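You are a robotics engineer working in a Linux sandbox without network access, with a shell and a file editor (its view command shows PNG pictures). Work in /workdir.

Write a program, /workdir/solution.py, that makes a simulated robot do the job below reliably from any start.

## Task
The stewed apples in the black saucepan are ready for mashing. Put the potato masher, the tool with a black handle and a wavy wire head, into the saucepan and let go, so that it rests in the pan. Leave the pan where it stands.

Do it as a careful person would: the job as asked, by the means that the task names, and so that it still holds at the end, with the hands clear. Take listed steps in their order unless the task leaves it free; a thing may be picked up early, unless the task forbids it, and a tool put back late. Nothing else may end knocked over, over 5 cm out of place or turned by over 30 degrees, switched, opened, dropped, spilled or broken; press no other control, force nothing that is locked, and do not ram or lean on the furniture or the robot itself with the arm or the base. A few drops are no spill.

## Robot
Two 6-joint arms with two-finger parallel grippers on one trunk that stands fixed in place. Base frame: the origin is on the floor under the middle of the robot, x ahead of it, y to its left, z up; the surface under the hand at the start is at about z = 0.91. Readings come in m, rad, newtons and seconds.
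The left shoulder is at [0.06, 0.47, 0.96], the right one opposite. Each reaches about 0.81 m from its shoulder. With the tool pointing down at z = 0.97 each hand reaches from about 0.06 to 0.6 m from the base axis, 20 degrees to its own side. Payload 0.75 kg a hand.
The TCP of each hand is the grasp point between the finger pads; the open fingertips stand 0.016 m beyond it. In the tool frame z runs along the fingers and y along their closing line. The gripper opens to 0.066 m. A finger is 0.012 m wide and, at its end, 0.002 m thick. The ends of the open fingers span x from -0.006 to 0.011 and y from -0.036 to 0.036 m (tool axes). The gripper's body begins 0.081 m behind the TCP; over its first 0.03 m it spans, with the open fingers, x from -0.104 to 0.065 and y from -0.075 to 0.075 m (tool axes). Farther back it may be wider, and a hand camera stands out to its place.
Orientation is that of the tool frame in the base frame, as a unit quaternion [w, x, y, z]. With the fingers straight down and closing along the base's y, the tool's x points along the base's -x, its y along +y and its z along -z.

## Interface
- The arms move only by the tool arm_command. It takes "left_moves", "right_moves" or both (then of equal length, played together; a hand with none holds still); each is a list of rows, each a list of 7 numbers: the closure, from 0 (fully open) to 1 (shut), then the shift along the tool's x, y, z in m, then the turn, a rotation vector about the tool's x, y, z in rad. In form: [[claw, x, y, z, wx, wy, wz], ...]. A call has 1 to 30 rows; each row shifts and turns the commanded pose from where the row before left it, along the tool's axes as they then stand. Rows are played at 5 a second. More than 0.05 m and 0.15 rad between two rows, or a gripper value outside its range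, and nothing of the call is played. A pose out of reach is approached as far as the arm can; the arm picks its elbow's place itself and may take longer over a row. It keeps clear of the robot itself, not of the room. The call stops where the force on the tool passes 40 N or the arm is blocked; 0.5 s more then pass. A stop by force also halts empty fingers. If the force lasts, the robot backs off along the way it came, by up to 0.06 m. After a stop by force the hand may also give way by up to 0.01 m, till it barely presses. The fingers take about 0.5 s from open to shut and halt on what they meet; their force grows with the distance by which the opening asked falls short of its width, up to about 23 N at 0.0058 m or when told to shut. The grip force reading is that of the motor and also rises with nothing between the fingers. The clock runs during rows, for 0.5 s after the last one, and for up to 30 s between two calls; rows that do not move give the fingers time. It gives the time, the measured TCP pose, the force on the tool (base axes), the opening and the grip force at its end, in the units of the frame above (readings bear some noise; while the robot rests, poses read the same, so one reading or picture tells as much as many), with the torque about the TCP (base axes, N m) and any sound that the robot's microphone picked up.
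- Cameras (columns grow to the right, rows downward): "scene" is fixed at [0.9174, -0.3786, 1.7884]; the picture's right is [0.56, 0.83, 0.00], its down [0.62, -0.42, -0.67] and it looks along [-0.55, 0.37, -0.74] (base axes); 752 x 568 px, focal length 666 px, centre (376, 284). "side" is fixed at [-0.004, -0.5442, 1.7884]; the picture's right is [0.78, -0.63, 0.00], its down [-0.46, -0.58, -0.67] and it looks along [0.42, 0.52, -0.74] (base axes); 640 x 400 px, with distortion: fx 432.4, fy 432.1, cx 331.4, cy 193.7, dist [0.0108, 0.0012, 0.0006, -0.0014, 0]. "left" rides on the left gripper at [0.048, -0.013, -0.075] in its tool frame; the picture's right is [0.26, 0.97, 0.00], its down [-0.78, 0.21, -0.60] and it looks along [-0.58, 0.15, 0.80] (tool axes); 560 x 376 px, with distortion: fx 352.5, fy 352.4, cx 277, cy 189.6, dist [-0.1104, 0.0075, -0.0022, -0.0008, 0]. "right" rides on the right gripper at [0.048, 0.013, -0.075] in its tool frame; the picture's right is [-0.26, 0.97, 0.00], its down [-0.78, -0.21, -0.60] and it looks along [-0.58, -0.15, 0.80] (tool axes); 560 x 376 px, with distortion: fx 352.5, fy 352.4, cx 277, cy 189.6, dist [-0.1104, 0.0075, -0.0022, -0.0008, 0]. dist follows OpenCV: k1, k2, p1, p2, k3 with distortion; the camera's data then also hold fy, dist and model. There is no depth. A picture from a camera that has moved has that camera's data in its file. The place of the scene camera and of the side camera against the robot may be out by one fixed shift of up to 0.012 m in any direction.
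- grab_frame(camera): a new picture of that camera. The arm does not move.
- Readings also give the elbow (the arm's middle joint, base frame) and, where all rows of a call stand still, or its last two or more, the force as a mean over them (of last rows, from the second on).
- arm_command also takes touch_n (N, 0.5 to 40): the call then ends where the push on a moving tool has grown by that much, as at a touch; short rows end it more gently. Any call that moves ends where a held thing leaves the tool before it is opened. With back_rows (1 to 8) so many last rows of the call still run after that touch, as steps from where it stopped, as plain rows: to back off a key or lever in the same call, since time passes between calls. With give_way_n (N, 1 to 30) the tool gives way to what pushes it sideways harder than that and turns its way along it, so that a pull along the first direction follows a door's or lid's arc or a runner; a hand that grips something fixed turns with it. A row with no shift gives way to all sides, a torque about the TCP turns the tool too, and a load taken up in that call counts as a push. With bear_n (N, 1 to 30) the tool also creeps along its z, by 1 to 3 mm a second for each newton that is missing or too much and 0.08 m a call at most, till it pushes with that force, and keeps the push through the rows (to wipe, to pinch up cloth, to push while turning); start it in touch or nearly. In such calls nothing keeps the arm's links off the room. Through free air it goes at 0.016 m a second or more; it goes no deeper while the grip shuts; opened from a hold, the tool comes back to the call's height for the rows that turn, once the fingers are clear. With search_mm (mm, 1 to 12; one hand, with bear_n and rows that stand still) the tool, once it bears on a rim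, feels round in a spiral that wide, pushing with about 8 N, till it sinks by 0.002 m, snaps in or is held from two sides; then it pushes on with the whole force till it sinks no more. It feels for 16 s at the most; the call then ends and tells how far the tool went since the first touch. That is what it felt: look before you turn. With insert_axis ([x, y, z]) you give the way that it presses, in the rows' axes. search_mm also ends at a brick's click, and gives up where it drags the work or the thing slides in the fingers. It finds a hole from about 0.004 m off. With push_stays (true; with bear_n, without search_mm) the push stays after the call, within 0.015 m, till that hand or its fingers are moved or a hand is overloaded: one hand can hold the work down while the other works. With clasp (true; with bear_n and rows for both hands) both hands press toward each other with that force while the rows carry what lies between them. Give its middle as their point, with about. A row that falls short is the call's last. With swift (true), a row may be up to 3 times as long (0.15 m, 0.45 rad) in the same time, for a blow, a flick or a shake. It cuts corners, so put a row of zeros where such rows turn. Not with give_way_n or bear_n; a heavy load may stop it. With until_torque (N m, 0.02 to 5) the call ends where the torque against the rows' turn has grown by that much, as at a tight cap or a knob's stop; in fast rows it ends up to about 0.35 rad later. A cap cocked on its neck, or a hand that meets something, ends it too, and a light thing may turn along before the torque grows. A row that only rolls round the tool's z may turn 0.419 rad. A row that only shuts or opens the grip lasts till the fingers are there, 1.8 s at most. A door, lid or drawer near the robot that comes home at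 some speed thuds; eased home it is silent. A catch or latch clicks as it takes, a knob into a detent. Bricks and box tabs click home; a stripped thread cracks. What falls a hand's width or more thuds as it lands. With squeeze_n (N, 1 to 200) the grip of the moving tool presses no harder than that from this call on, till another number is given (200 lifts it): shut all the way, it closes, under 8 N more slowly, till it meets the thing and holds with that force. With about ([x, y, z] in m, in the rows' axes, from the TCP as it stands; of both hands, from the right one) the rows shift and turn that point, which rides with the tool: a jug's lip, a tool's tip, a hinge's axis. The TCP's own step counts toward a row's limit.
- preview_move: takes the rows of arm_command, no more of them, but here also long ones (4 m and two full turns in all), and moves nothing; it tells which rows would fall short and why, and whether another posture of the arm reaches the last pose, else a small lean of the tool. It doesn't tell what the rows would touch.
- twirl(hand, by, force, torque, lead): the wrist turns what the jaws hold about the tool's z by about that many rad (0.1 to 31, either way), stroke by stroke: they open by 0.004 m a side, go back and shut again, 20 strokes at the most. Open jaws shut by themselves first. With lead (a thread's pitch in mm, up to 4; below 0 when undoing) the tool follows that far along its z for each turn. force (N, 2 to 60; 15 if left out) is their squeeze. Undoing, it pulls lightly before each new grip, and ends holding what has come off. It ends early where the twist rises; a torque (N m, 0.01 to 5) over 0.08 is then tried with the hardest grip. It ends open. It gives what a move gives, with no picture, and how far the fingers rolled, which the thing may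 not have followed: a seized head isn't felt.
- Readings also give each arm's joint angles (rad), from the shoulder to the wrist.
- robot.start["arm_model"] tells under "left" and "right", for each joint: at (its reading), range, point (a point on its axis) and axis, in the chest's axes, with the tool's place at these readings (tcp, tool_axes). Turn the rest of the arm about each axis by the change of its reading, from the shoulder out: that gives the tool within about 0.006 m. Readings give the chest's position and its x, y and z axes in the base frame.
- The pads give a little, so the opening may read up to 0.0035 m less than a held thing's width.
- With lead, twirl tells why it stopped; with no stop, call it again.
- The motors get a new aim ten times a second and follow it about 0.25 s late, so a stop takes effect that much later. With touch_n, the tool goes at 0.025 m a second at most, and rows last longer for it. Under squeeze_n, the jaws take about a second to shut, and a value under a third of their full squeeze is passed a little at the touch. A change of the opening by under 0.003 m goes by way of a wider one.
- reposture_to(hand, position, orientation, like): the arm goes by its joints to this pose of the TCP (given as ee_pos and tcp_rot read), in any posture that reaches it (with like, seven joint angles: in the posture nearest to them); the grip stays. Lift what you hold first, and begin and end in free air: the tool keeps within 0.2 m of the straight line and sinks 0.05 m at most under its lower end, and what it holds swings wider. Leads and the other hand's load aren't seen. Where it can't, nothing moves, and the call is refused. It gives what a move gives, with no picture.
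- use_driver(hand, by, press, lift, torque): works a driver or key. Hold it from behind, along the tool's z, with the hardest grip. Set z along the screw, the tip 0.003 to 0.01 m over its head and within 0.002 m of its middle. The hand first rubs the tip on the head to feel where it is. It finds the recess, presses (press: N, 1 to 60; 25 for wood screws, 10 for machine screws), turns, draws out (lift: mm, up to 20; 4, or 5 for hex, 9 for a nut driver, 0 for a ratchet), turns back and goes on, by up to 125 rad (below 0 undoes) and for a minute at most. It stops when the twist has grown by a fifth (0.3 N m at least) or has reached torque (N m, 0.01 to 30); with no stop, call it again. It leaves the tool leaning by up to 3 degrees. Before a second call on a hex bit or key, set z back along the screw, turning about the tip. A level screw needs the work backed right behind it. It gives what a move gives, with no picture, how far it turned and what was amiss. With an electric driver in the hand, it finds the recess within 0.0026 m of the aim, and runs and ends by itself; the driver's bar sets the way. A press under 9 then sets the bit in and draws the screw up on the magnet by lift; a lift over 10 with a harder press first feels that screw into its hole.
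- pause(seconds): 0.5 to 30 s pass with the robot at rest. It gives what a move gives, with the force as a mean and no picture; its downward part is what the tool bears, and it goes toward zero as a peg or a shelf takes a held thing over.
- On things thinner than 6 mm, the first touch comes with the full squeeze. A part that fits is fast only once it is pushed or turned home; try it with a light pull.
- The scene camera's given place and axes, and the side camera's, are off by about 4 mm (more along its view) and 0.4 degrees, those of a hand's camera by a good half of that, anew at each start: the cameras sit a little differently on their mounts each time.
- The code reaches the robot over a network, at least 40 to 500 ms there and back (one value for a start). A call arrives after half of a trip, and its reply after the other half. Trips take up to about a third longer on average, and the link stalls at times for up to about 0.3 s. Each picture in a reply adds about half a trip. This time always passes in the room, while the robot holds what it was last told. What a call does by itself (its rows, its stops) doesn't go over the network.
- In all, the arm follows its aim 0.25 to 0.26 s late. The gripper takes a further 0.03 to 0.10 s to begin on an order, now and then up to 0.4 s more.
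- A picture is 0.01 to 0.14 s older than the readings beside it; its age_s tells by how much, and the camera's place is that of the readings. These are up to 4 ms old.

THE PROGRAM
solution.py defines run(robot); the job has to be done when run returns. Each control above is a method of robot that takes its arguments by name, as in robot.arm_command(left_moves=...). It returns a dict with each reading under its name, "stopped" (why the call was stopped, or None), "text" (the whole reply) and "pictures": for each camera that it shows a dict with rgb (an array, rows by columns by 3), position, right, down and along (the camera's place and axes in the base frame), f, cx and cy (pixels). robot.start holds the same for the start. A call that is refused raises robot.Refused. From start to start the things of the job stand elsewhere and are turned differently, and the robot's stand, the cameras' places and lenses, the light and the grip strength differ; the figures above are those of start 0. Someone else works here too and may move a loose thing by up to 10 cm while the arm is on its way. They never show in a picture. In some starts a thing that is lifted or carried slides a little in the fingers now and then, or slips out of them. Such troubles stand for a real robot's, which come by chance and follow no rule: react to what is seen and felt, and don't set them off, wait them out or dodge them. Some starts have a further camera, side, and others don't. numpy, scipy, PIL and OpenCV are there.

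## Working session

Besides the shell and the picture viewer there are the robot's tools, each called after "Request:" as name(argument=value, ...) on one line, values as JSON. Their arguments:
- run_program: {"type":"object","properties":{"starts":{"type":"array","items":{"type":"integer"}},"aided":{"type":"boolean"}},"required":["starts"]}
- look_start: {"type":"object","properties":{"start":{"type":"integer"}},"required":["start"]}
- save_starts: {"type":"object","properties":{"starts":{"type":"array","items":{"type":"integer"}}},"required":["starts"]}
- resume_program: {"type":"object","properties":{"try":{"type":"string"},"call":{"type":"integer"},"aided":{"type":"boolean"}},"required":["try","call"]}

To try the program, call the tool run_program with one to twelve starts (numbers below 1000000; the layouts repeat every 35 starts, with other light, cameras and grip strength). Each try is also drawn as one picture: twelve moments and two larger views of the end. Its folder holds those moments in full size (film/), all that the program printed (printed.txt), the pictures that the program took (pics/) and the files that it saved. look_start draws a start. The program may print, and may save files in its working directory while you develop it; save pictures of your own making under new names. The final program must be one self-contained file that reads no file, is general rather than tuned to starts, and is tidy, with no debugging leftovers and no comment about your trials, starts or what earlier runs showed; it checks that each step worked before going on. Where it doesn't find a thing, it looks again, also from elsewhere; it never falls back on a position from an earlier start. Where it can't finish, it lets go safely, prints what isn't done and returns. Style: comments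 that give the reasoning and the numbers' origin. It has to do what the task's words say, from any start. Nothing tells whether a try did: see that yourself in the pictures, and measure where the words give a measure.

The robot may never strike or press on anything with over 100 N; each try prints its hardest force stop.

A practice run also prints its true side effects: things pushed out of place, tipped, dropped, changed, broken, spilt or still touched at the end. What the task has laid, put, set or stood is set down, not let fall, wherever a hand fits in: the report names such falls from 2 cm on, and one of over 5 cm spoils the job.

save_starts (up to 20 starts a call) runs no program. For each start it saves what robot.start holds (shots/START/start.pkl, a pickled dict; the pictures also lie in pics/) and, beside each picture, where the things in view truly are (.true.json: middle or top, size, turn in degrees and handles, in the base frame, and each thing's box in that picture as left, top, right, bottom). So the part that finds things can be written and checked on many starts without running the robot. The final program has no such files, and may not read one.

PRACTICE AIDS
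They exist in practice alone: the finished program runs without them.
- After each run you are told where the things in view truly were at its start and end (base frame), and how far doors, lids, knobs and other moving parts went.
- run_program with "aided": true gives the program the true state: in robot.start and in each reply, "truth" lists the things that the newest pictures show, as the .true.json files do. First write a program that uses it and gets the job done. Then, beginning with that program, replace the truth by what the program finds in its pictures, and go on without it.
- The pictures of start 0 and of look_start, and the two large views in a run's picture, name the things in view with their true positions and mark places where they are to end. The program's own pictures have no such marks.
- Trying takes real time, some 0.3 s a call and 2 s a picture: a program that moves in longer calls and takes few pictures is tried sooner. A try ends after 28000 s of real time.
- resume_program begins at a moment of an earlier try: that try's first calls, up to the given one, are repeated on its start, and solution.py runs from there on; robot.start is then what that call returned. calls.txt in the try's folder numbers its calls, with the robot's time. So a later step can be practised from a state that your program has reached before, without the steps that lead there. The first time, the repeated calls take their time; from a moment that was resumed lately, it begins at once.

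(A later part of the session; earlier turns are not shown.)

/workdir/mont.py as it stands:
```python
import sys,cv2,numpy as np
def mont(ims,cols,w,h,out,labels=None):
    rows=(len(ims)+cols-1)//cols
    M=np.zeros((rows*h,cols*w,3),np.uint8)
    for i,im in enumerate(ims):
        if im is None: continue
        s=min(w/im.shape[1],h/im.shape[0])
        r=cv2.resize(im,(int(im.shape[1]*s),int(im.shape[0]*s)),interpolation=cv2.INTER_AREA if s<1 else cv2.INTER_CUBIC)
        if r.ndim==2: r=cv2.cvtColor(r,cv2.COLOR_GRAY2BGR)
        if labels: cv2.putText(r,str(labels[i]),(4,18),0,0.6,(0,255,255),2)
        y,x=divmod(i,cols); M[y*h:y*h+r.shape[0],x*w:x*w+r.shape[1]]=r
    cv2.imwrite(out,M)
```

View /workdir/v/m0.png

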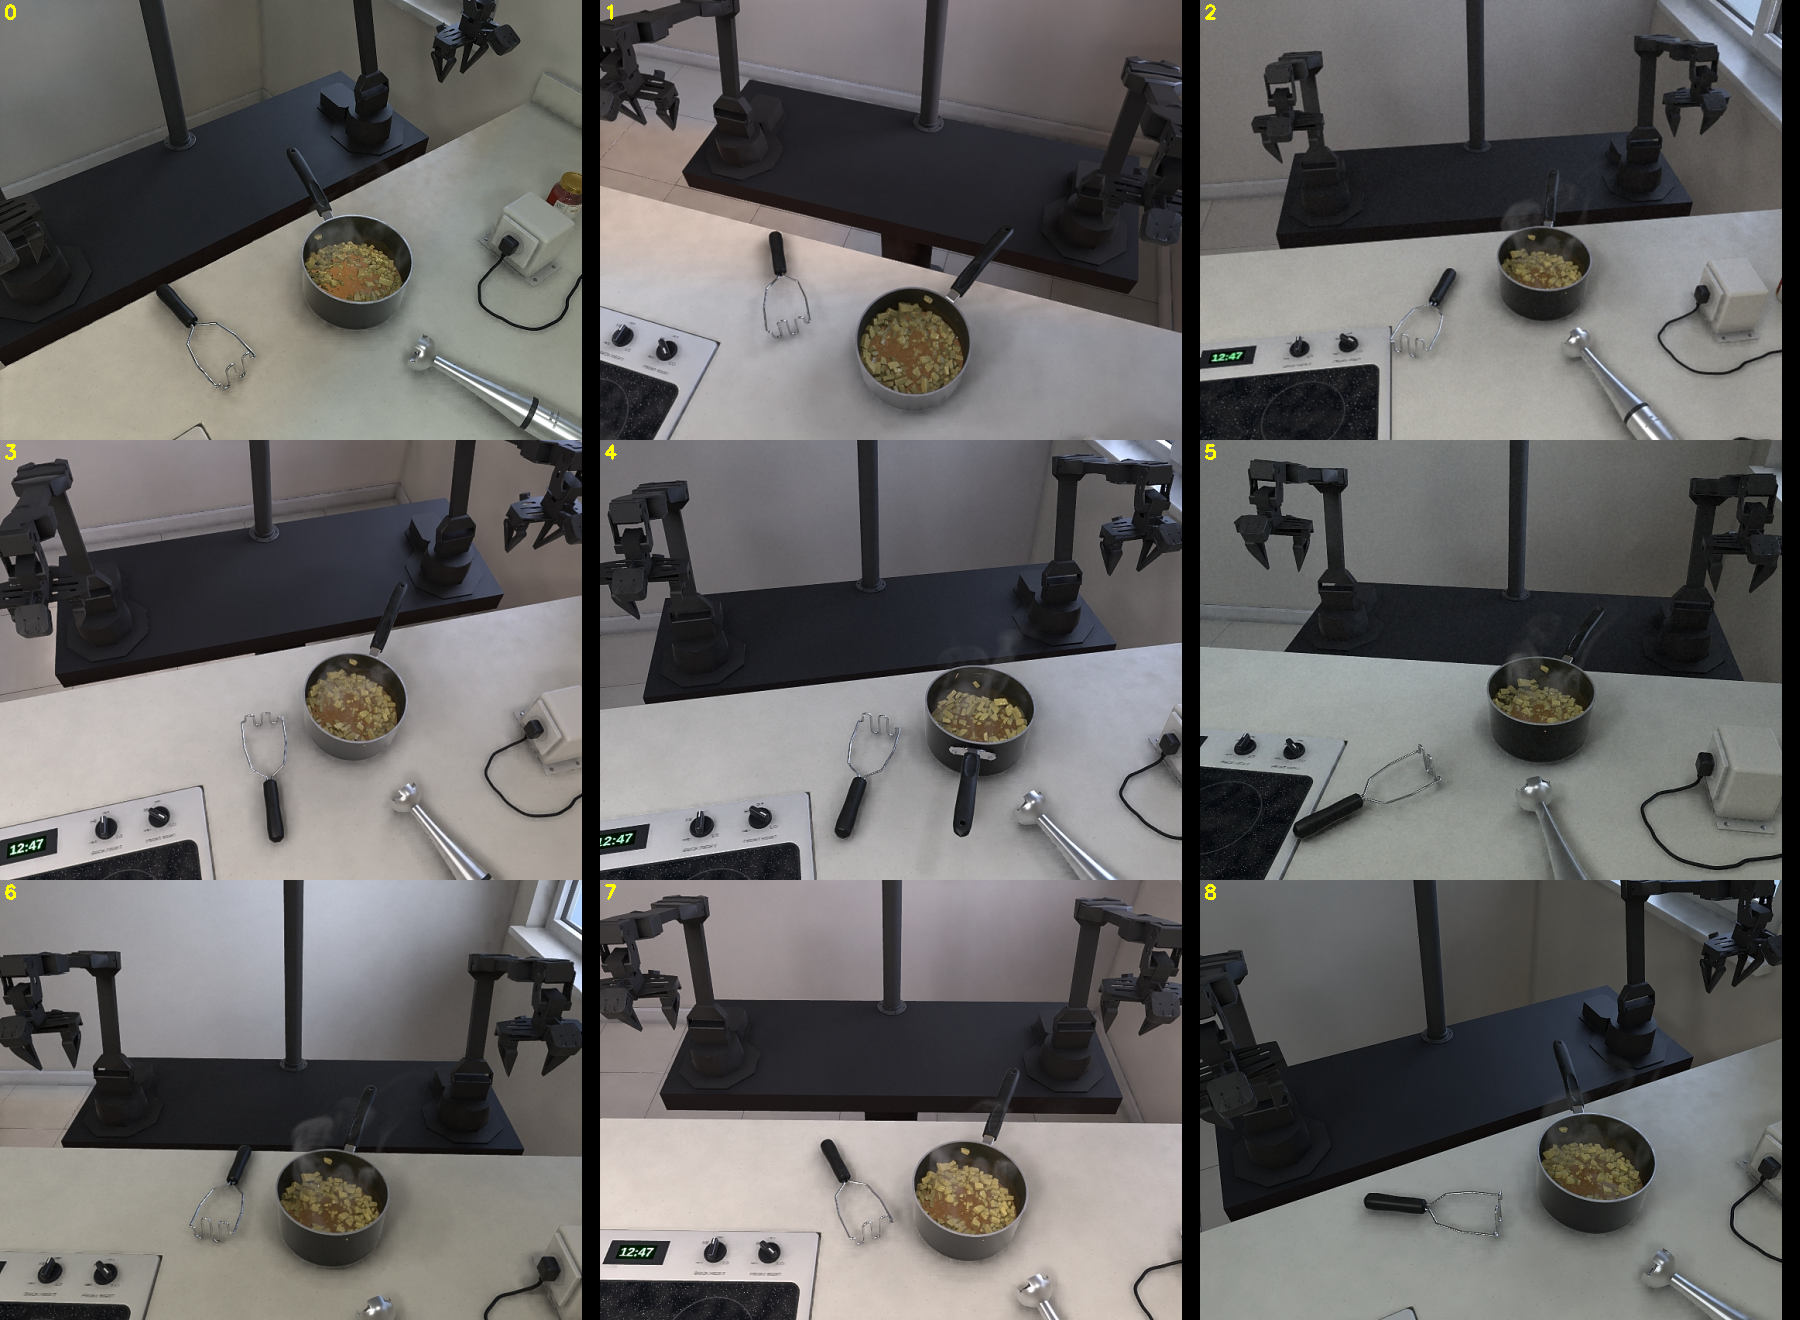

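View /workdir/v/m1.png

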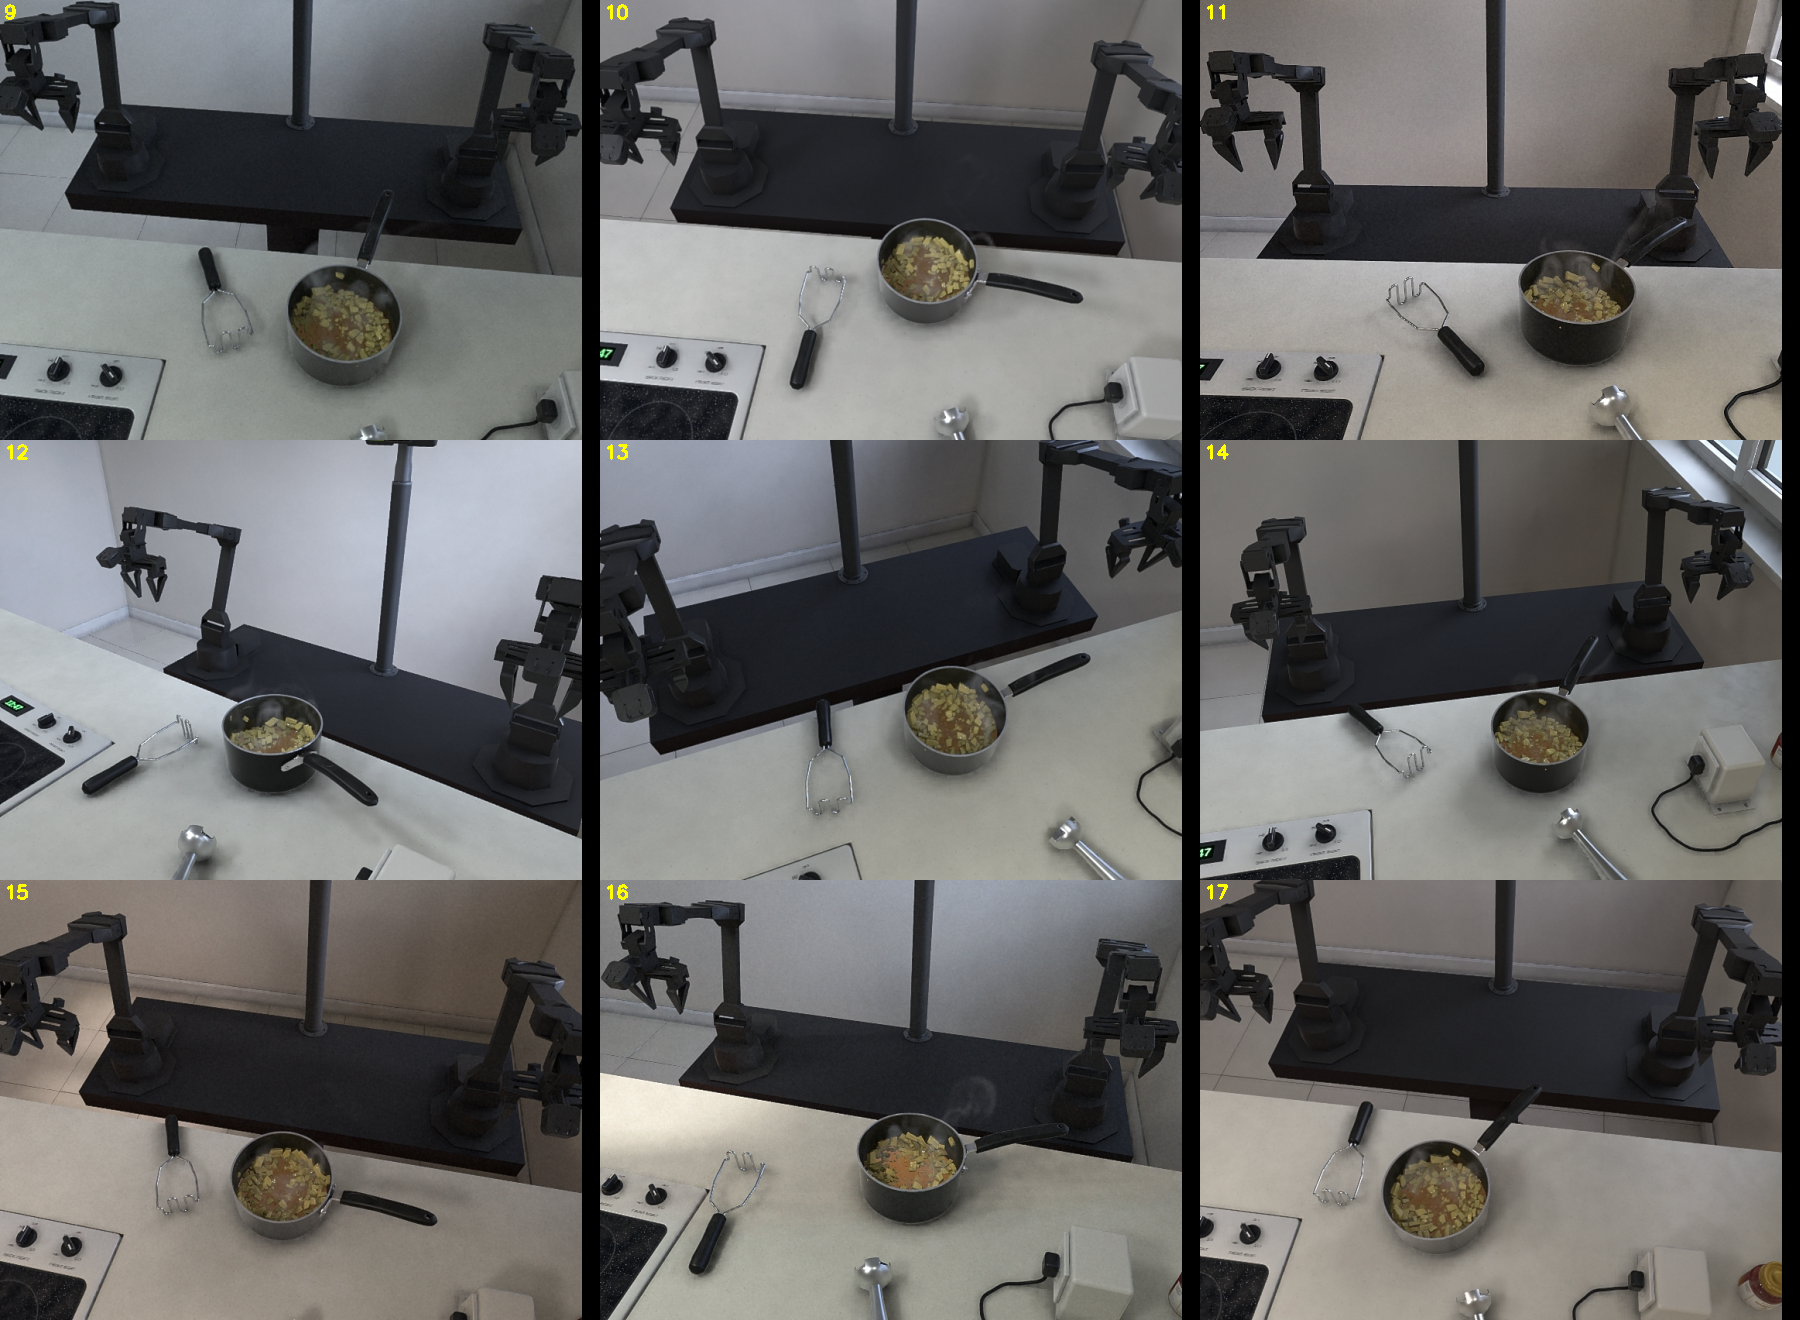

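View /workdir/v/m2.png

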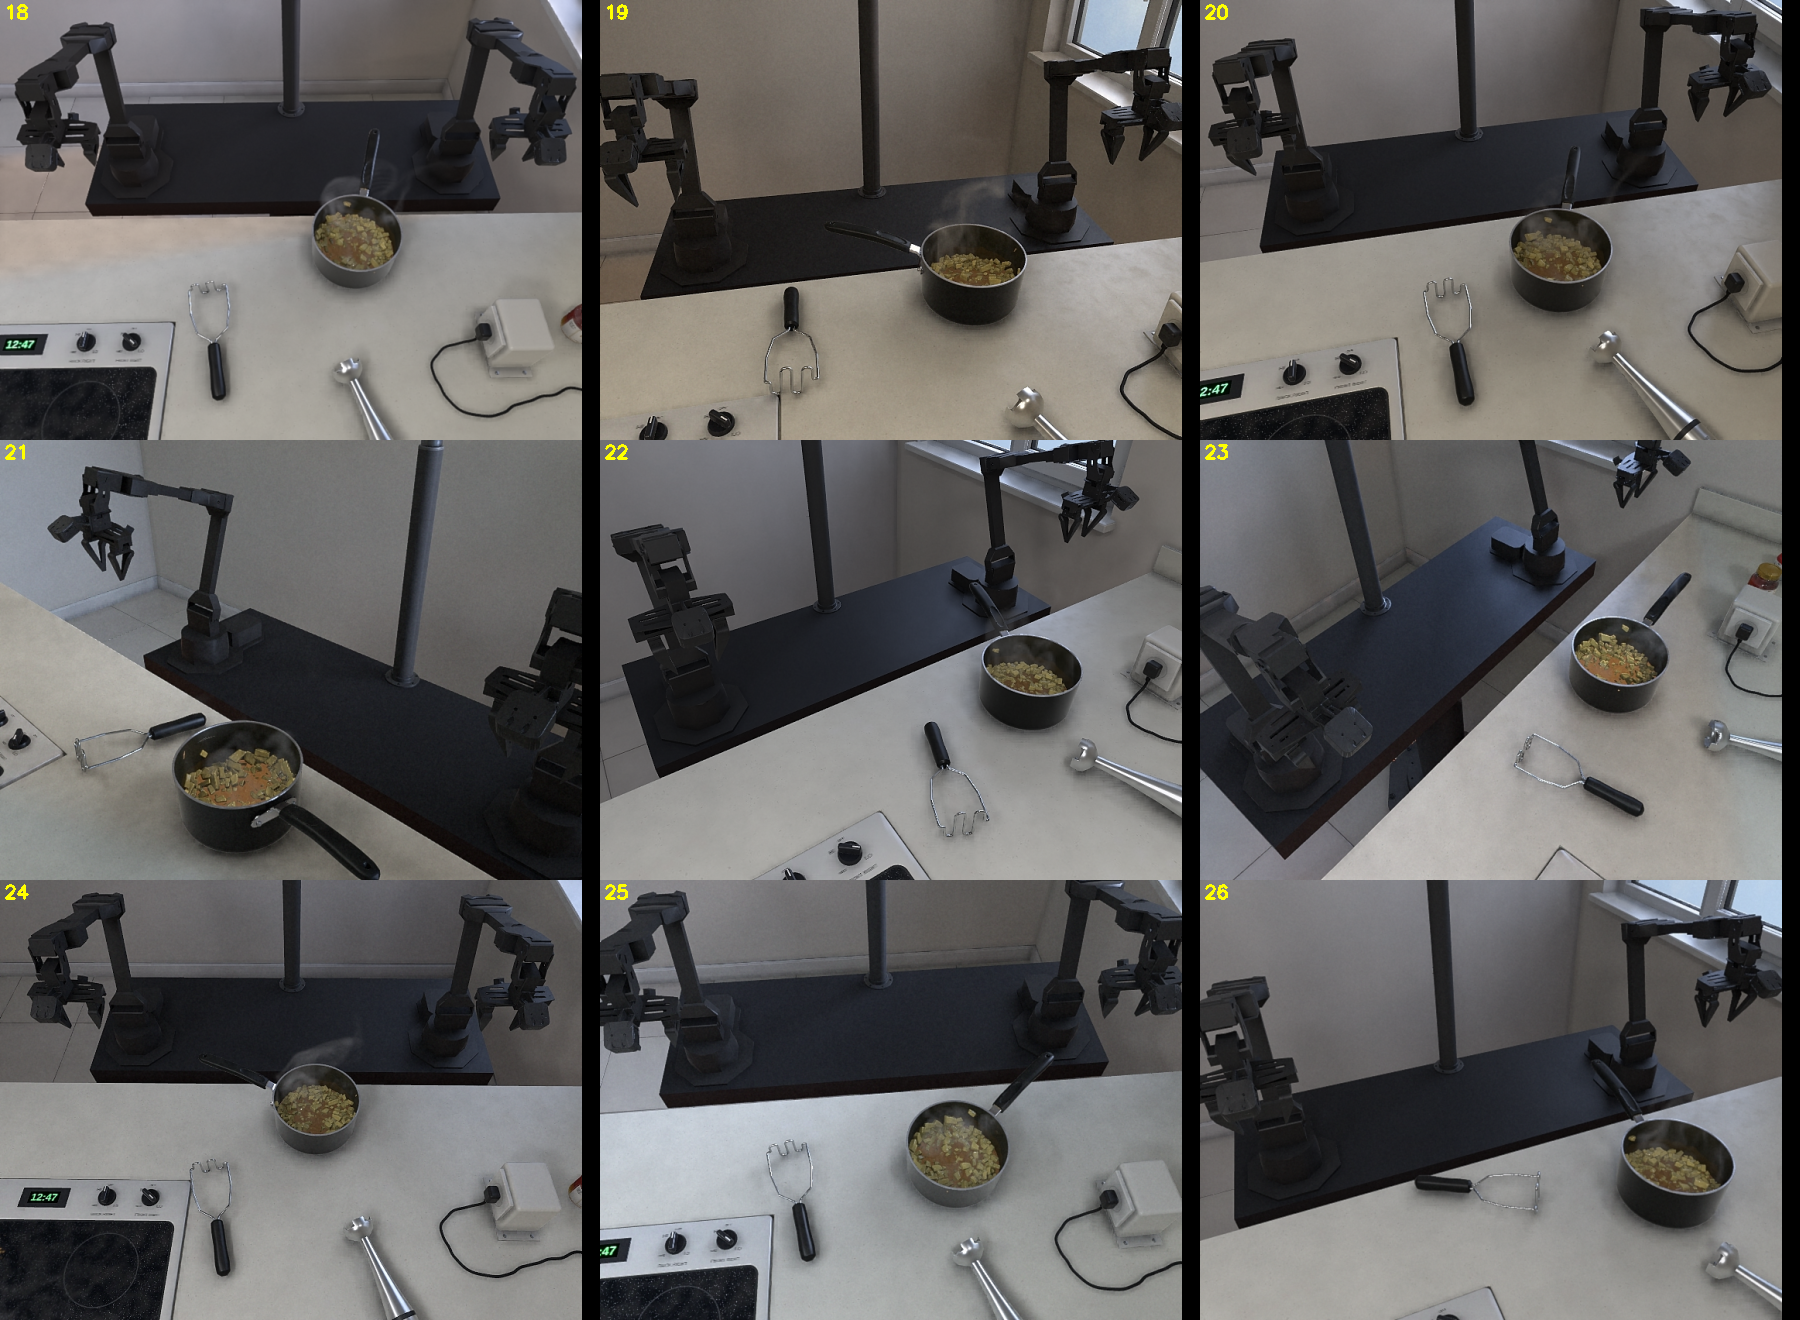

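View /workdir/v/m3.png

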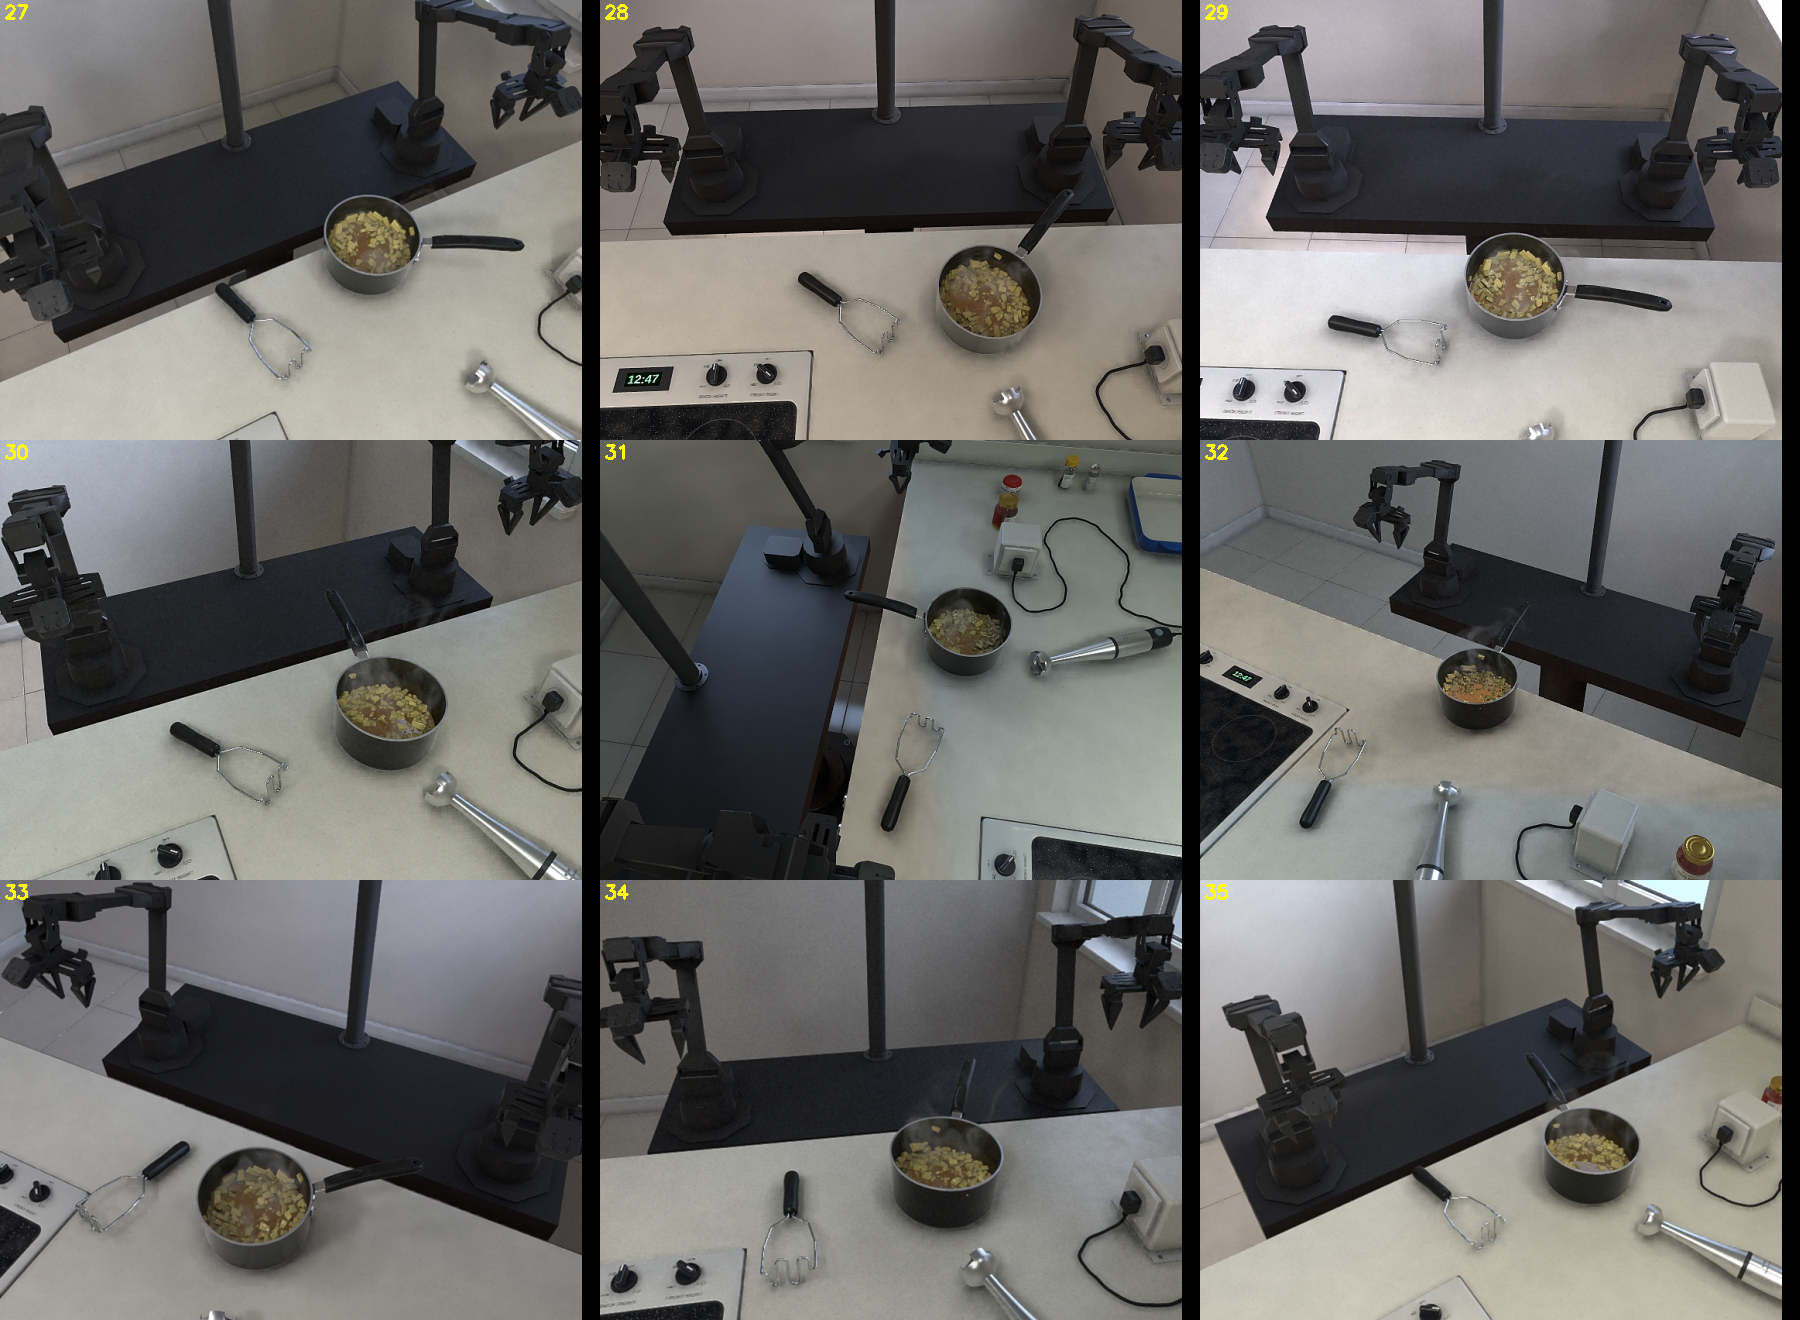

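```bash
cd /workdir; python -c "
from mont import *
import json
ims=[];L=[]
for i,n in [(0,'potato masher'),(8,'potato masher'),(11,'potato masher'),(19,'potato masher'),(34,'potato masher'),(21,'potato masher'),(5,'potato masher'),(12,'potato masher'),(21,'saucepan'),(11,'saucepan'),(1,'saucepan'),(30,'saucepan')]:
    im=cv2.imread(f'shots/{i}/pics/000_scene.png')
    t=[t for t in json.load(open(f'shots/{i}/pics/000_scene.true.json'))['things'] if t['name']==n][0]
    l,tp,r,b=t['box']
    ims.append(im[max(0,tp-10):b+10,max(0,l-10):r+10]);L.append(i)
mont(ims,4,450,450,'v/z.png',L)
"
```

```text
(no output)
```

View /workdir/v/z.png

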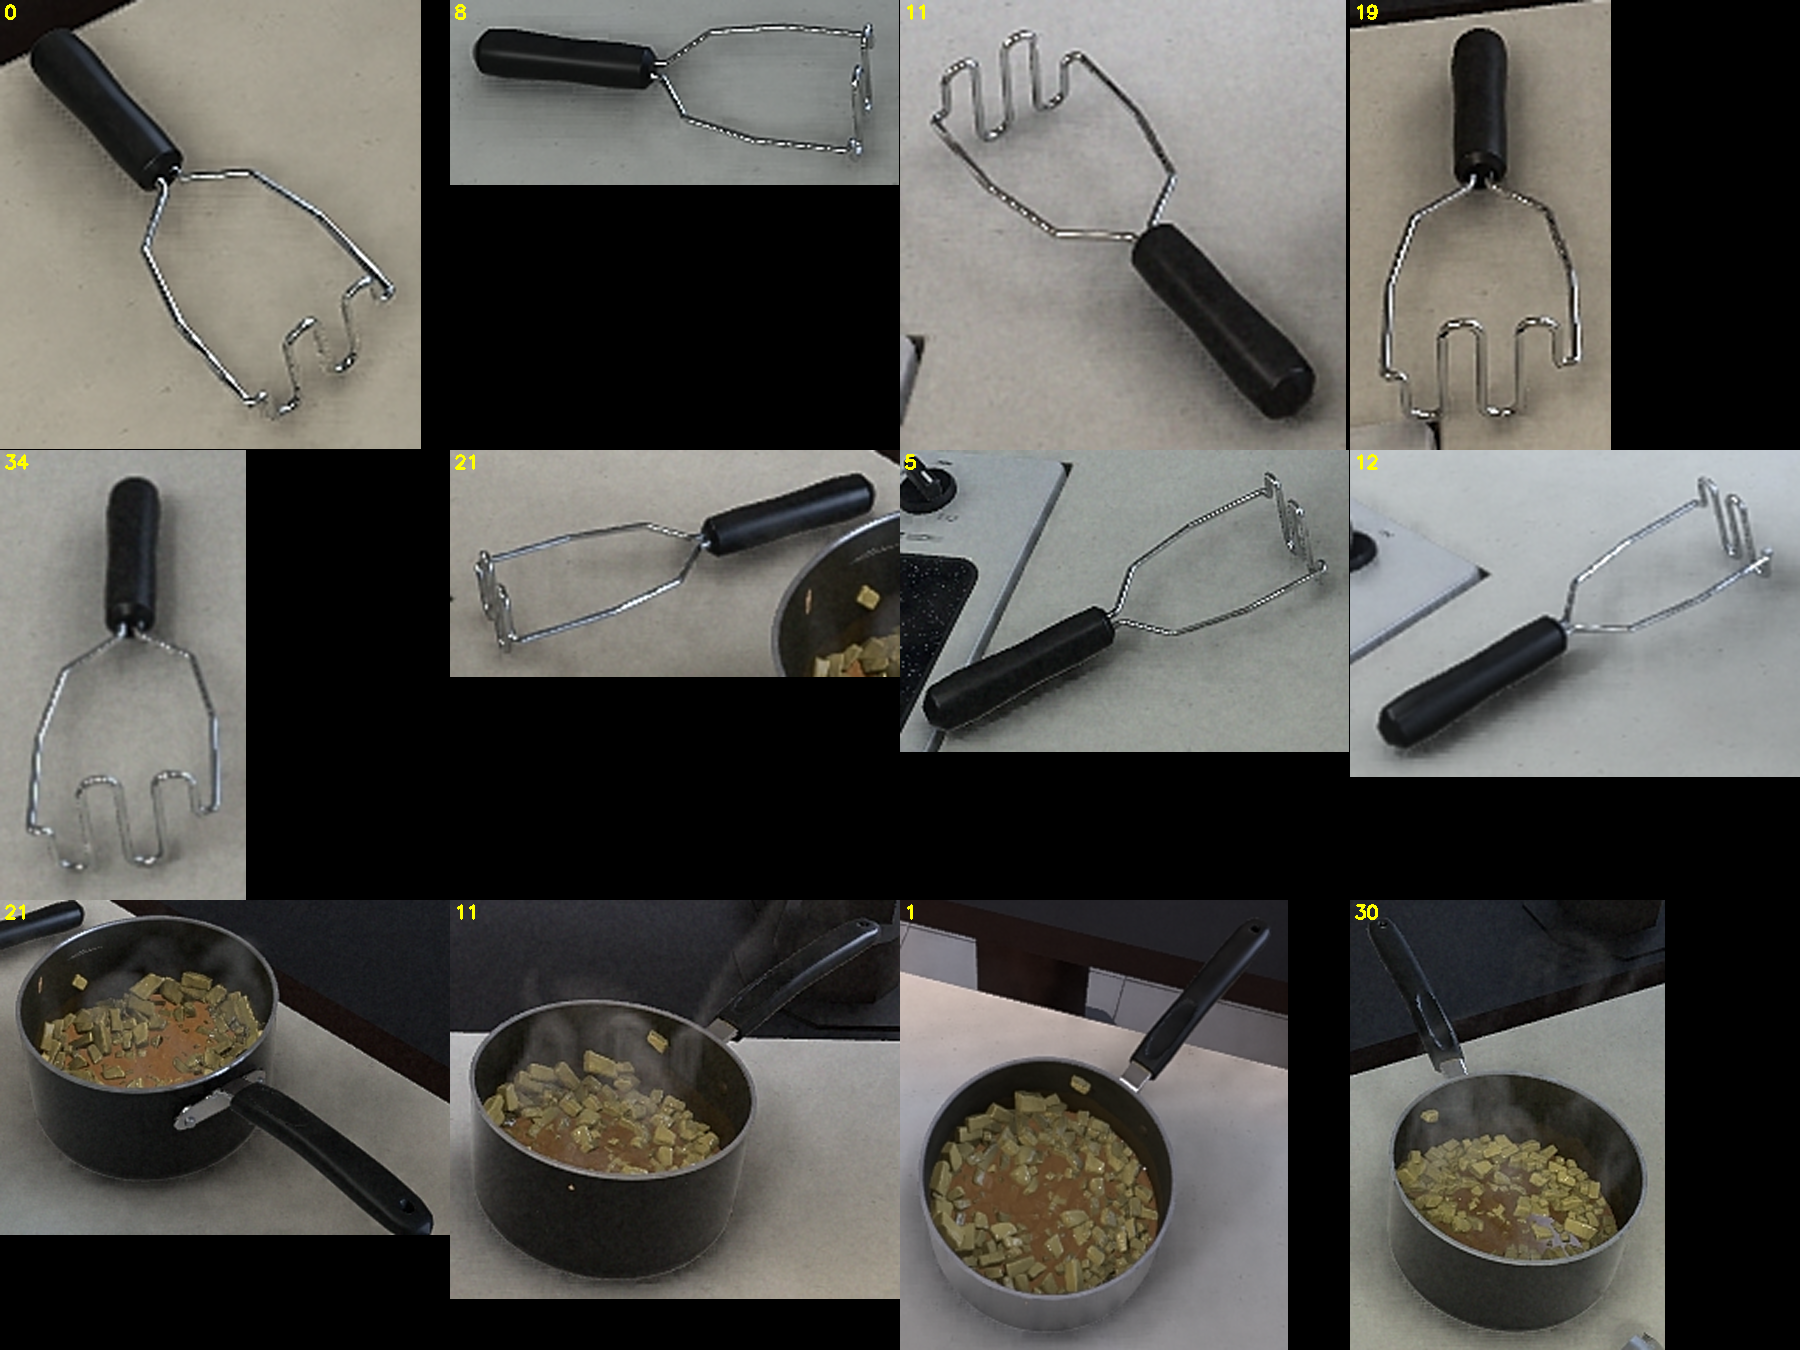

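```bash
cd /workdir; cat > common.py <<'E'
import pickle,json,numpy as np,cv2
from mont import mont
def load(i):
    s=pickle.load(open(f'shots/{i}/start.pkl','rb'))
    T={}
    for c in s['pictures']:
        for t in json.load(open(f'shots/{i}/pics/000_{c}.true.json'))['things']: T[t['name']]=t
    return s,T
def proj(c,P):
    d=np.asarray(P)-c['position']
    z=d@c['along'];x=d@c['right']/z;y=d@c['down']/z
    if 'dist' in c:
        k1,k2,p1,p2,k3=c['dist'];r=x*x+y*y;g=1+k1*r+k2*r*r+k3*r**3
        x,y=x*g+2*p1*x*y+p2*(r+2*x*x),y*g+p1*(r+2*y*y)+2*p2*x*y
    return np.stack([c['cx']+c['f']*x,c['cy']+c.get('fy',c['f'])*y],-1)
def pan_true(t):
    # offset from start 0: goal (0.501,0.051), centre (0.411,0.041), yaw -78
    a=np.radians(t['yaw']+78);R=np.array([[np.cos(a),-np.sin(a)],[np.sin(a),np.cos(a)]])
    return np.array(t['centre'][:2])+R@[0.090,0.010]
E
python -c "
from common import *
ims=[]
for i in [0,1,4,6,10,11,19,21]:
  for cam in ['scene']:
    s,T=load(i);c=s['pictures'][cam];p=pan_true(T['saucepan'])
    im=cv2.resize(c['rgb'][...,::-1],None,fx=3,fy=3,interpolation=cv2.INTER_CUBIC)
    a=np.linspace(0,2*np.pi,50)
    for z,col in((1.01,(0,0,255)),(0.91,(0,255,0))):
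        for q in proj(c,np.c_[p[0]+.095*np.cos(a),p[1]+.095*np.sin(a),z+0*a]): cv2.circle(im,tuple((q*3+1).astype(int)),2,col,-1)
    q=(proj(c,[*p,.97])*3).astype(int)
    ims.append(im[max(0,q[1]-330):q[1]+330,q[0]-330:q[0]+330])
mont(ims,4,450,450,'v/z.png')
"
```

```text
(no output)
```

View /workdir/v/z.png

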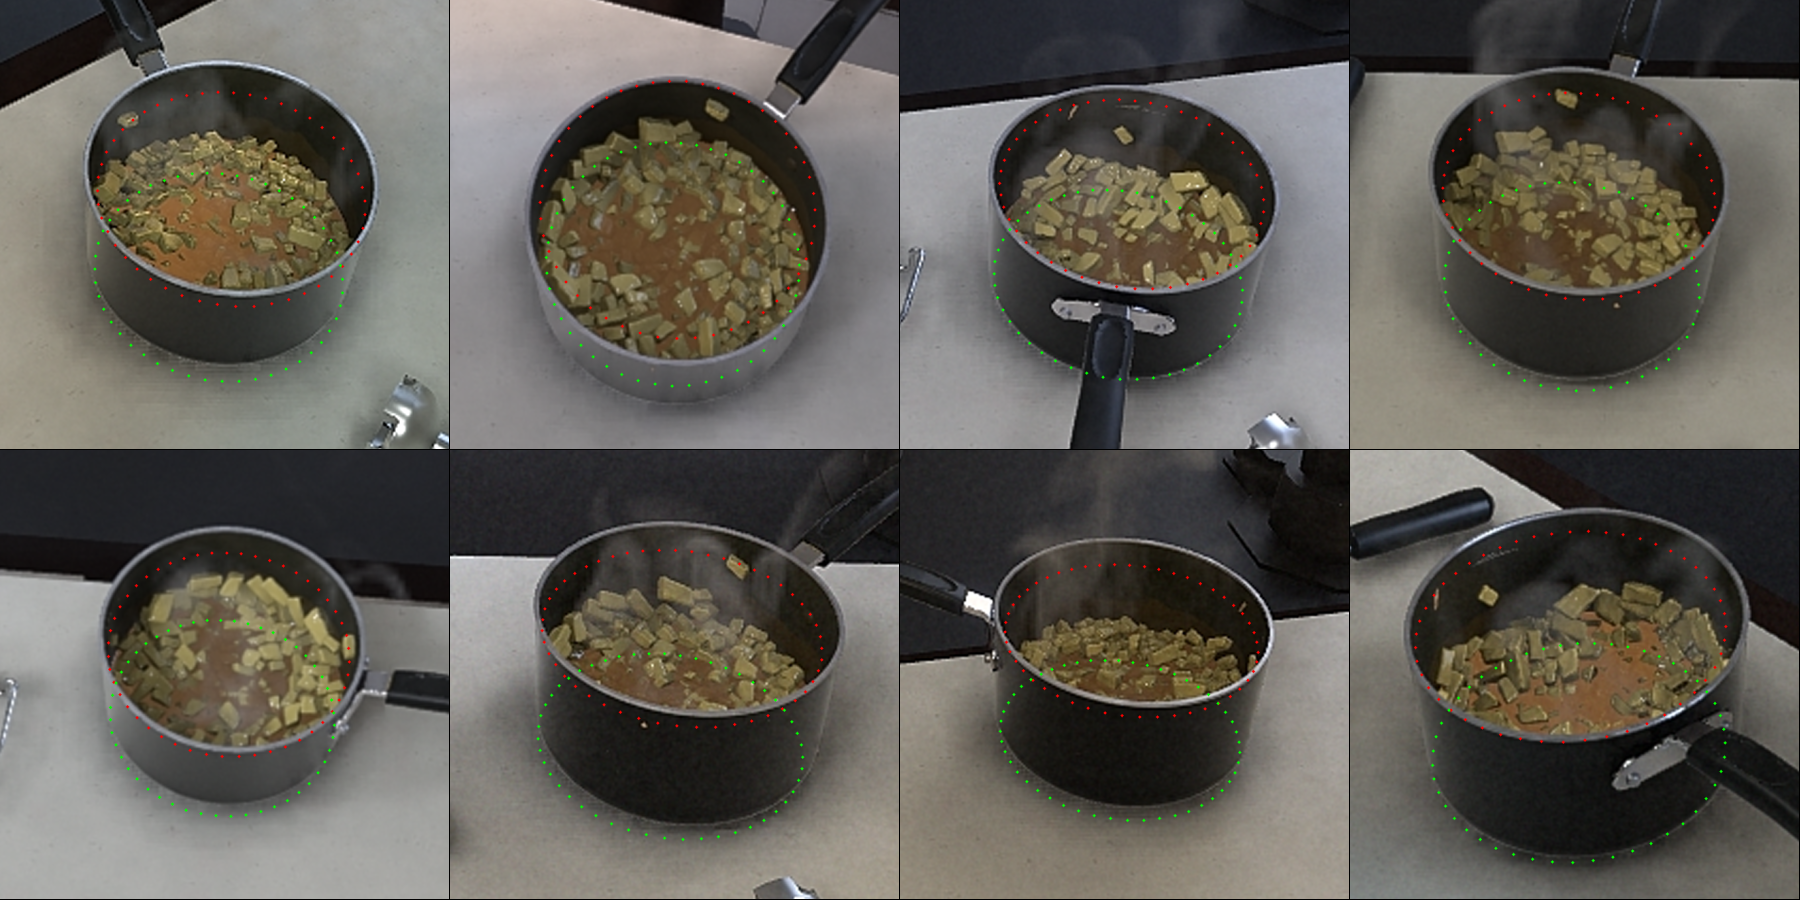

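```bash
cd /workdir; cat > fitpan.py <<'E'
from common import *
from scipy.ndimage import map_coordinates as mc
from scipy.optimize import minimize
a=np.linspace(0,2*np.pi,120,endpoint=False)
rows=[]
for i in range(40):
    s,T=load(i);p=pan_true(T['saucepan'])
    for cam in ['scene','side']:
        c=s['pictures'][cam];g=np.log(c['rgb'][...,2].astype(np.float32)+10)
        g=cv2.GaussianBlur(g,(0,0),.7)
        def sc(v):
            def ring(r):
                q=proj(c,np.c_[v[0]+r*np.cos(a),v[1]+r*np.sin(a),1.02+0*a]);return mc(g,[q[:,1],q[:,0]],order=1)
            m=ring(v[2]);return -np.mean(np.clip(m-ring(v[2]-.004),-.5,.5)+np.clip(m-ring(v[2]+.004),-.2,.5))
        best=min(((sc((p[0]+x,p[1]+y,.099)),x,y) for x in np.arange(-.03,.031,.003) for y in np.arange(-.03,.031,.003)))
        v0=np.array([p[0]+best[1],p[1]+best[2],.099])
        r=minimize(sc,v0,method='Nelder-Mead',options=dict(initial_simplex=np.vstack([v0,v0+np.eye(3)*.002]),xatol=1e-4))
        d=(np.r_[p,1.02]-c['position']);d=d[:2]/d[2]
        rows.append([cam=='side',*(r.x[:2]-p),r.x[2],*d,r.fun])
R=np.array(rows)
for k in (0,1):
    Q=R[R[:,0]==k];print(Q.mean(0).round(4),Q.std(0).round(4),np.abs(Q).max(0).round(4))
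e=R[:,1:3].ravel();d=R[:,4:6].ravel();print('dz',-(e@d)/(d@d))
print((R[0::2,1:3]-R[1::2,1:3]).std(0))
E
python fitpan.py
python -c "
from common import *
ims=[]
for i in [0,6,8,11,19,21,30,34,26,22]:
    s,T=load(i);c=s['pictures']['scene'];m=T['potato masher'];y=np.radians(m['yaw']-90)
    A=np.array([np.cos(y),np.sin(y),0.07]);B=np.array([-np.sin(y),np.cos(y),0])
    u,v=np.meshgrid(np.arange(-.15,.15,.000333),np.arange(-.06,.06,.000333))
    q=proj(c,np.r_[m['centre'][:2],.933]+u[...,None]*A+v[...,None]*B).astype(np.float32)
    im=cv2.remap(c['rgb'][...,::-1],q[...,0],q[...,1],cv2.INTER_CUBIC)
    ims.append(im)
mont(ims,2,901,361,'v/z.png')
"
```

```text
[ 0.     -0.0078  0.0014  0.1016  0.7275 -0.2475 -0.4917] [0.     0.0086 0.0074 0.0026 0.2702 0.4545 0.2072] [0.     0.0232 0.0213 0.1066 1.2595 1.2135 0.8886]
[ 1.000e+00 -7.000e-04  3.100e-03  1.023e-01  1.570e-01 -3.443e-01
 -4.383e-01] [0.     0.0069 0.0085 0.0026 0.5827 0.7394 0.1608] [1.     0.0151 0.0211 0.1055 1.1241 1.421  0.7307]
dz 0.008855468971950067
[0.01032227 0.01134033]
```

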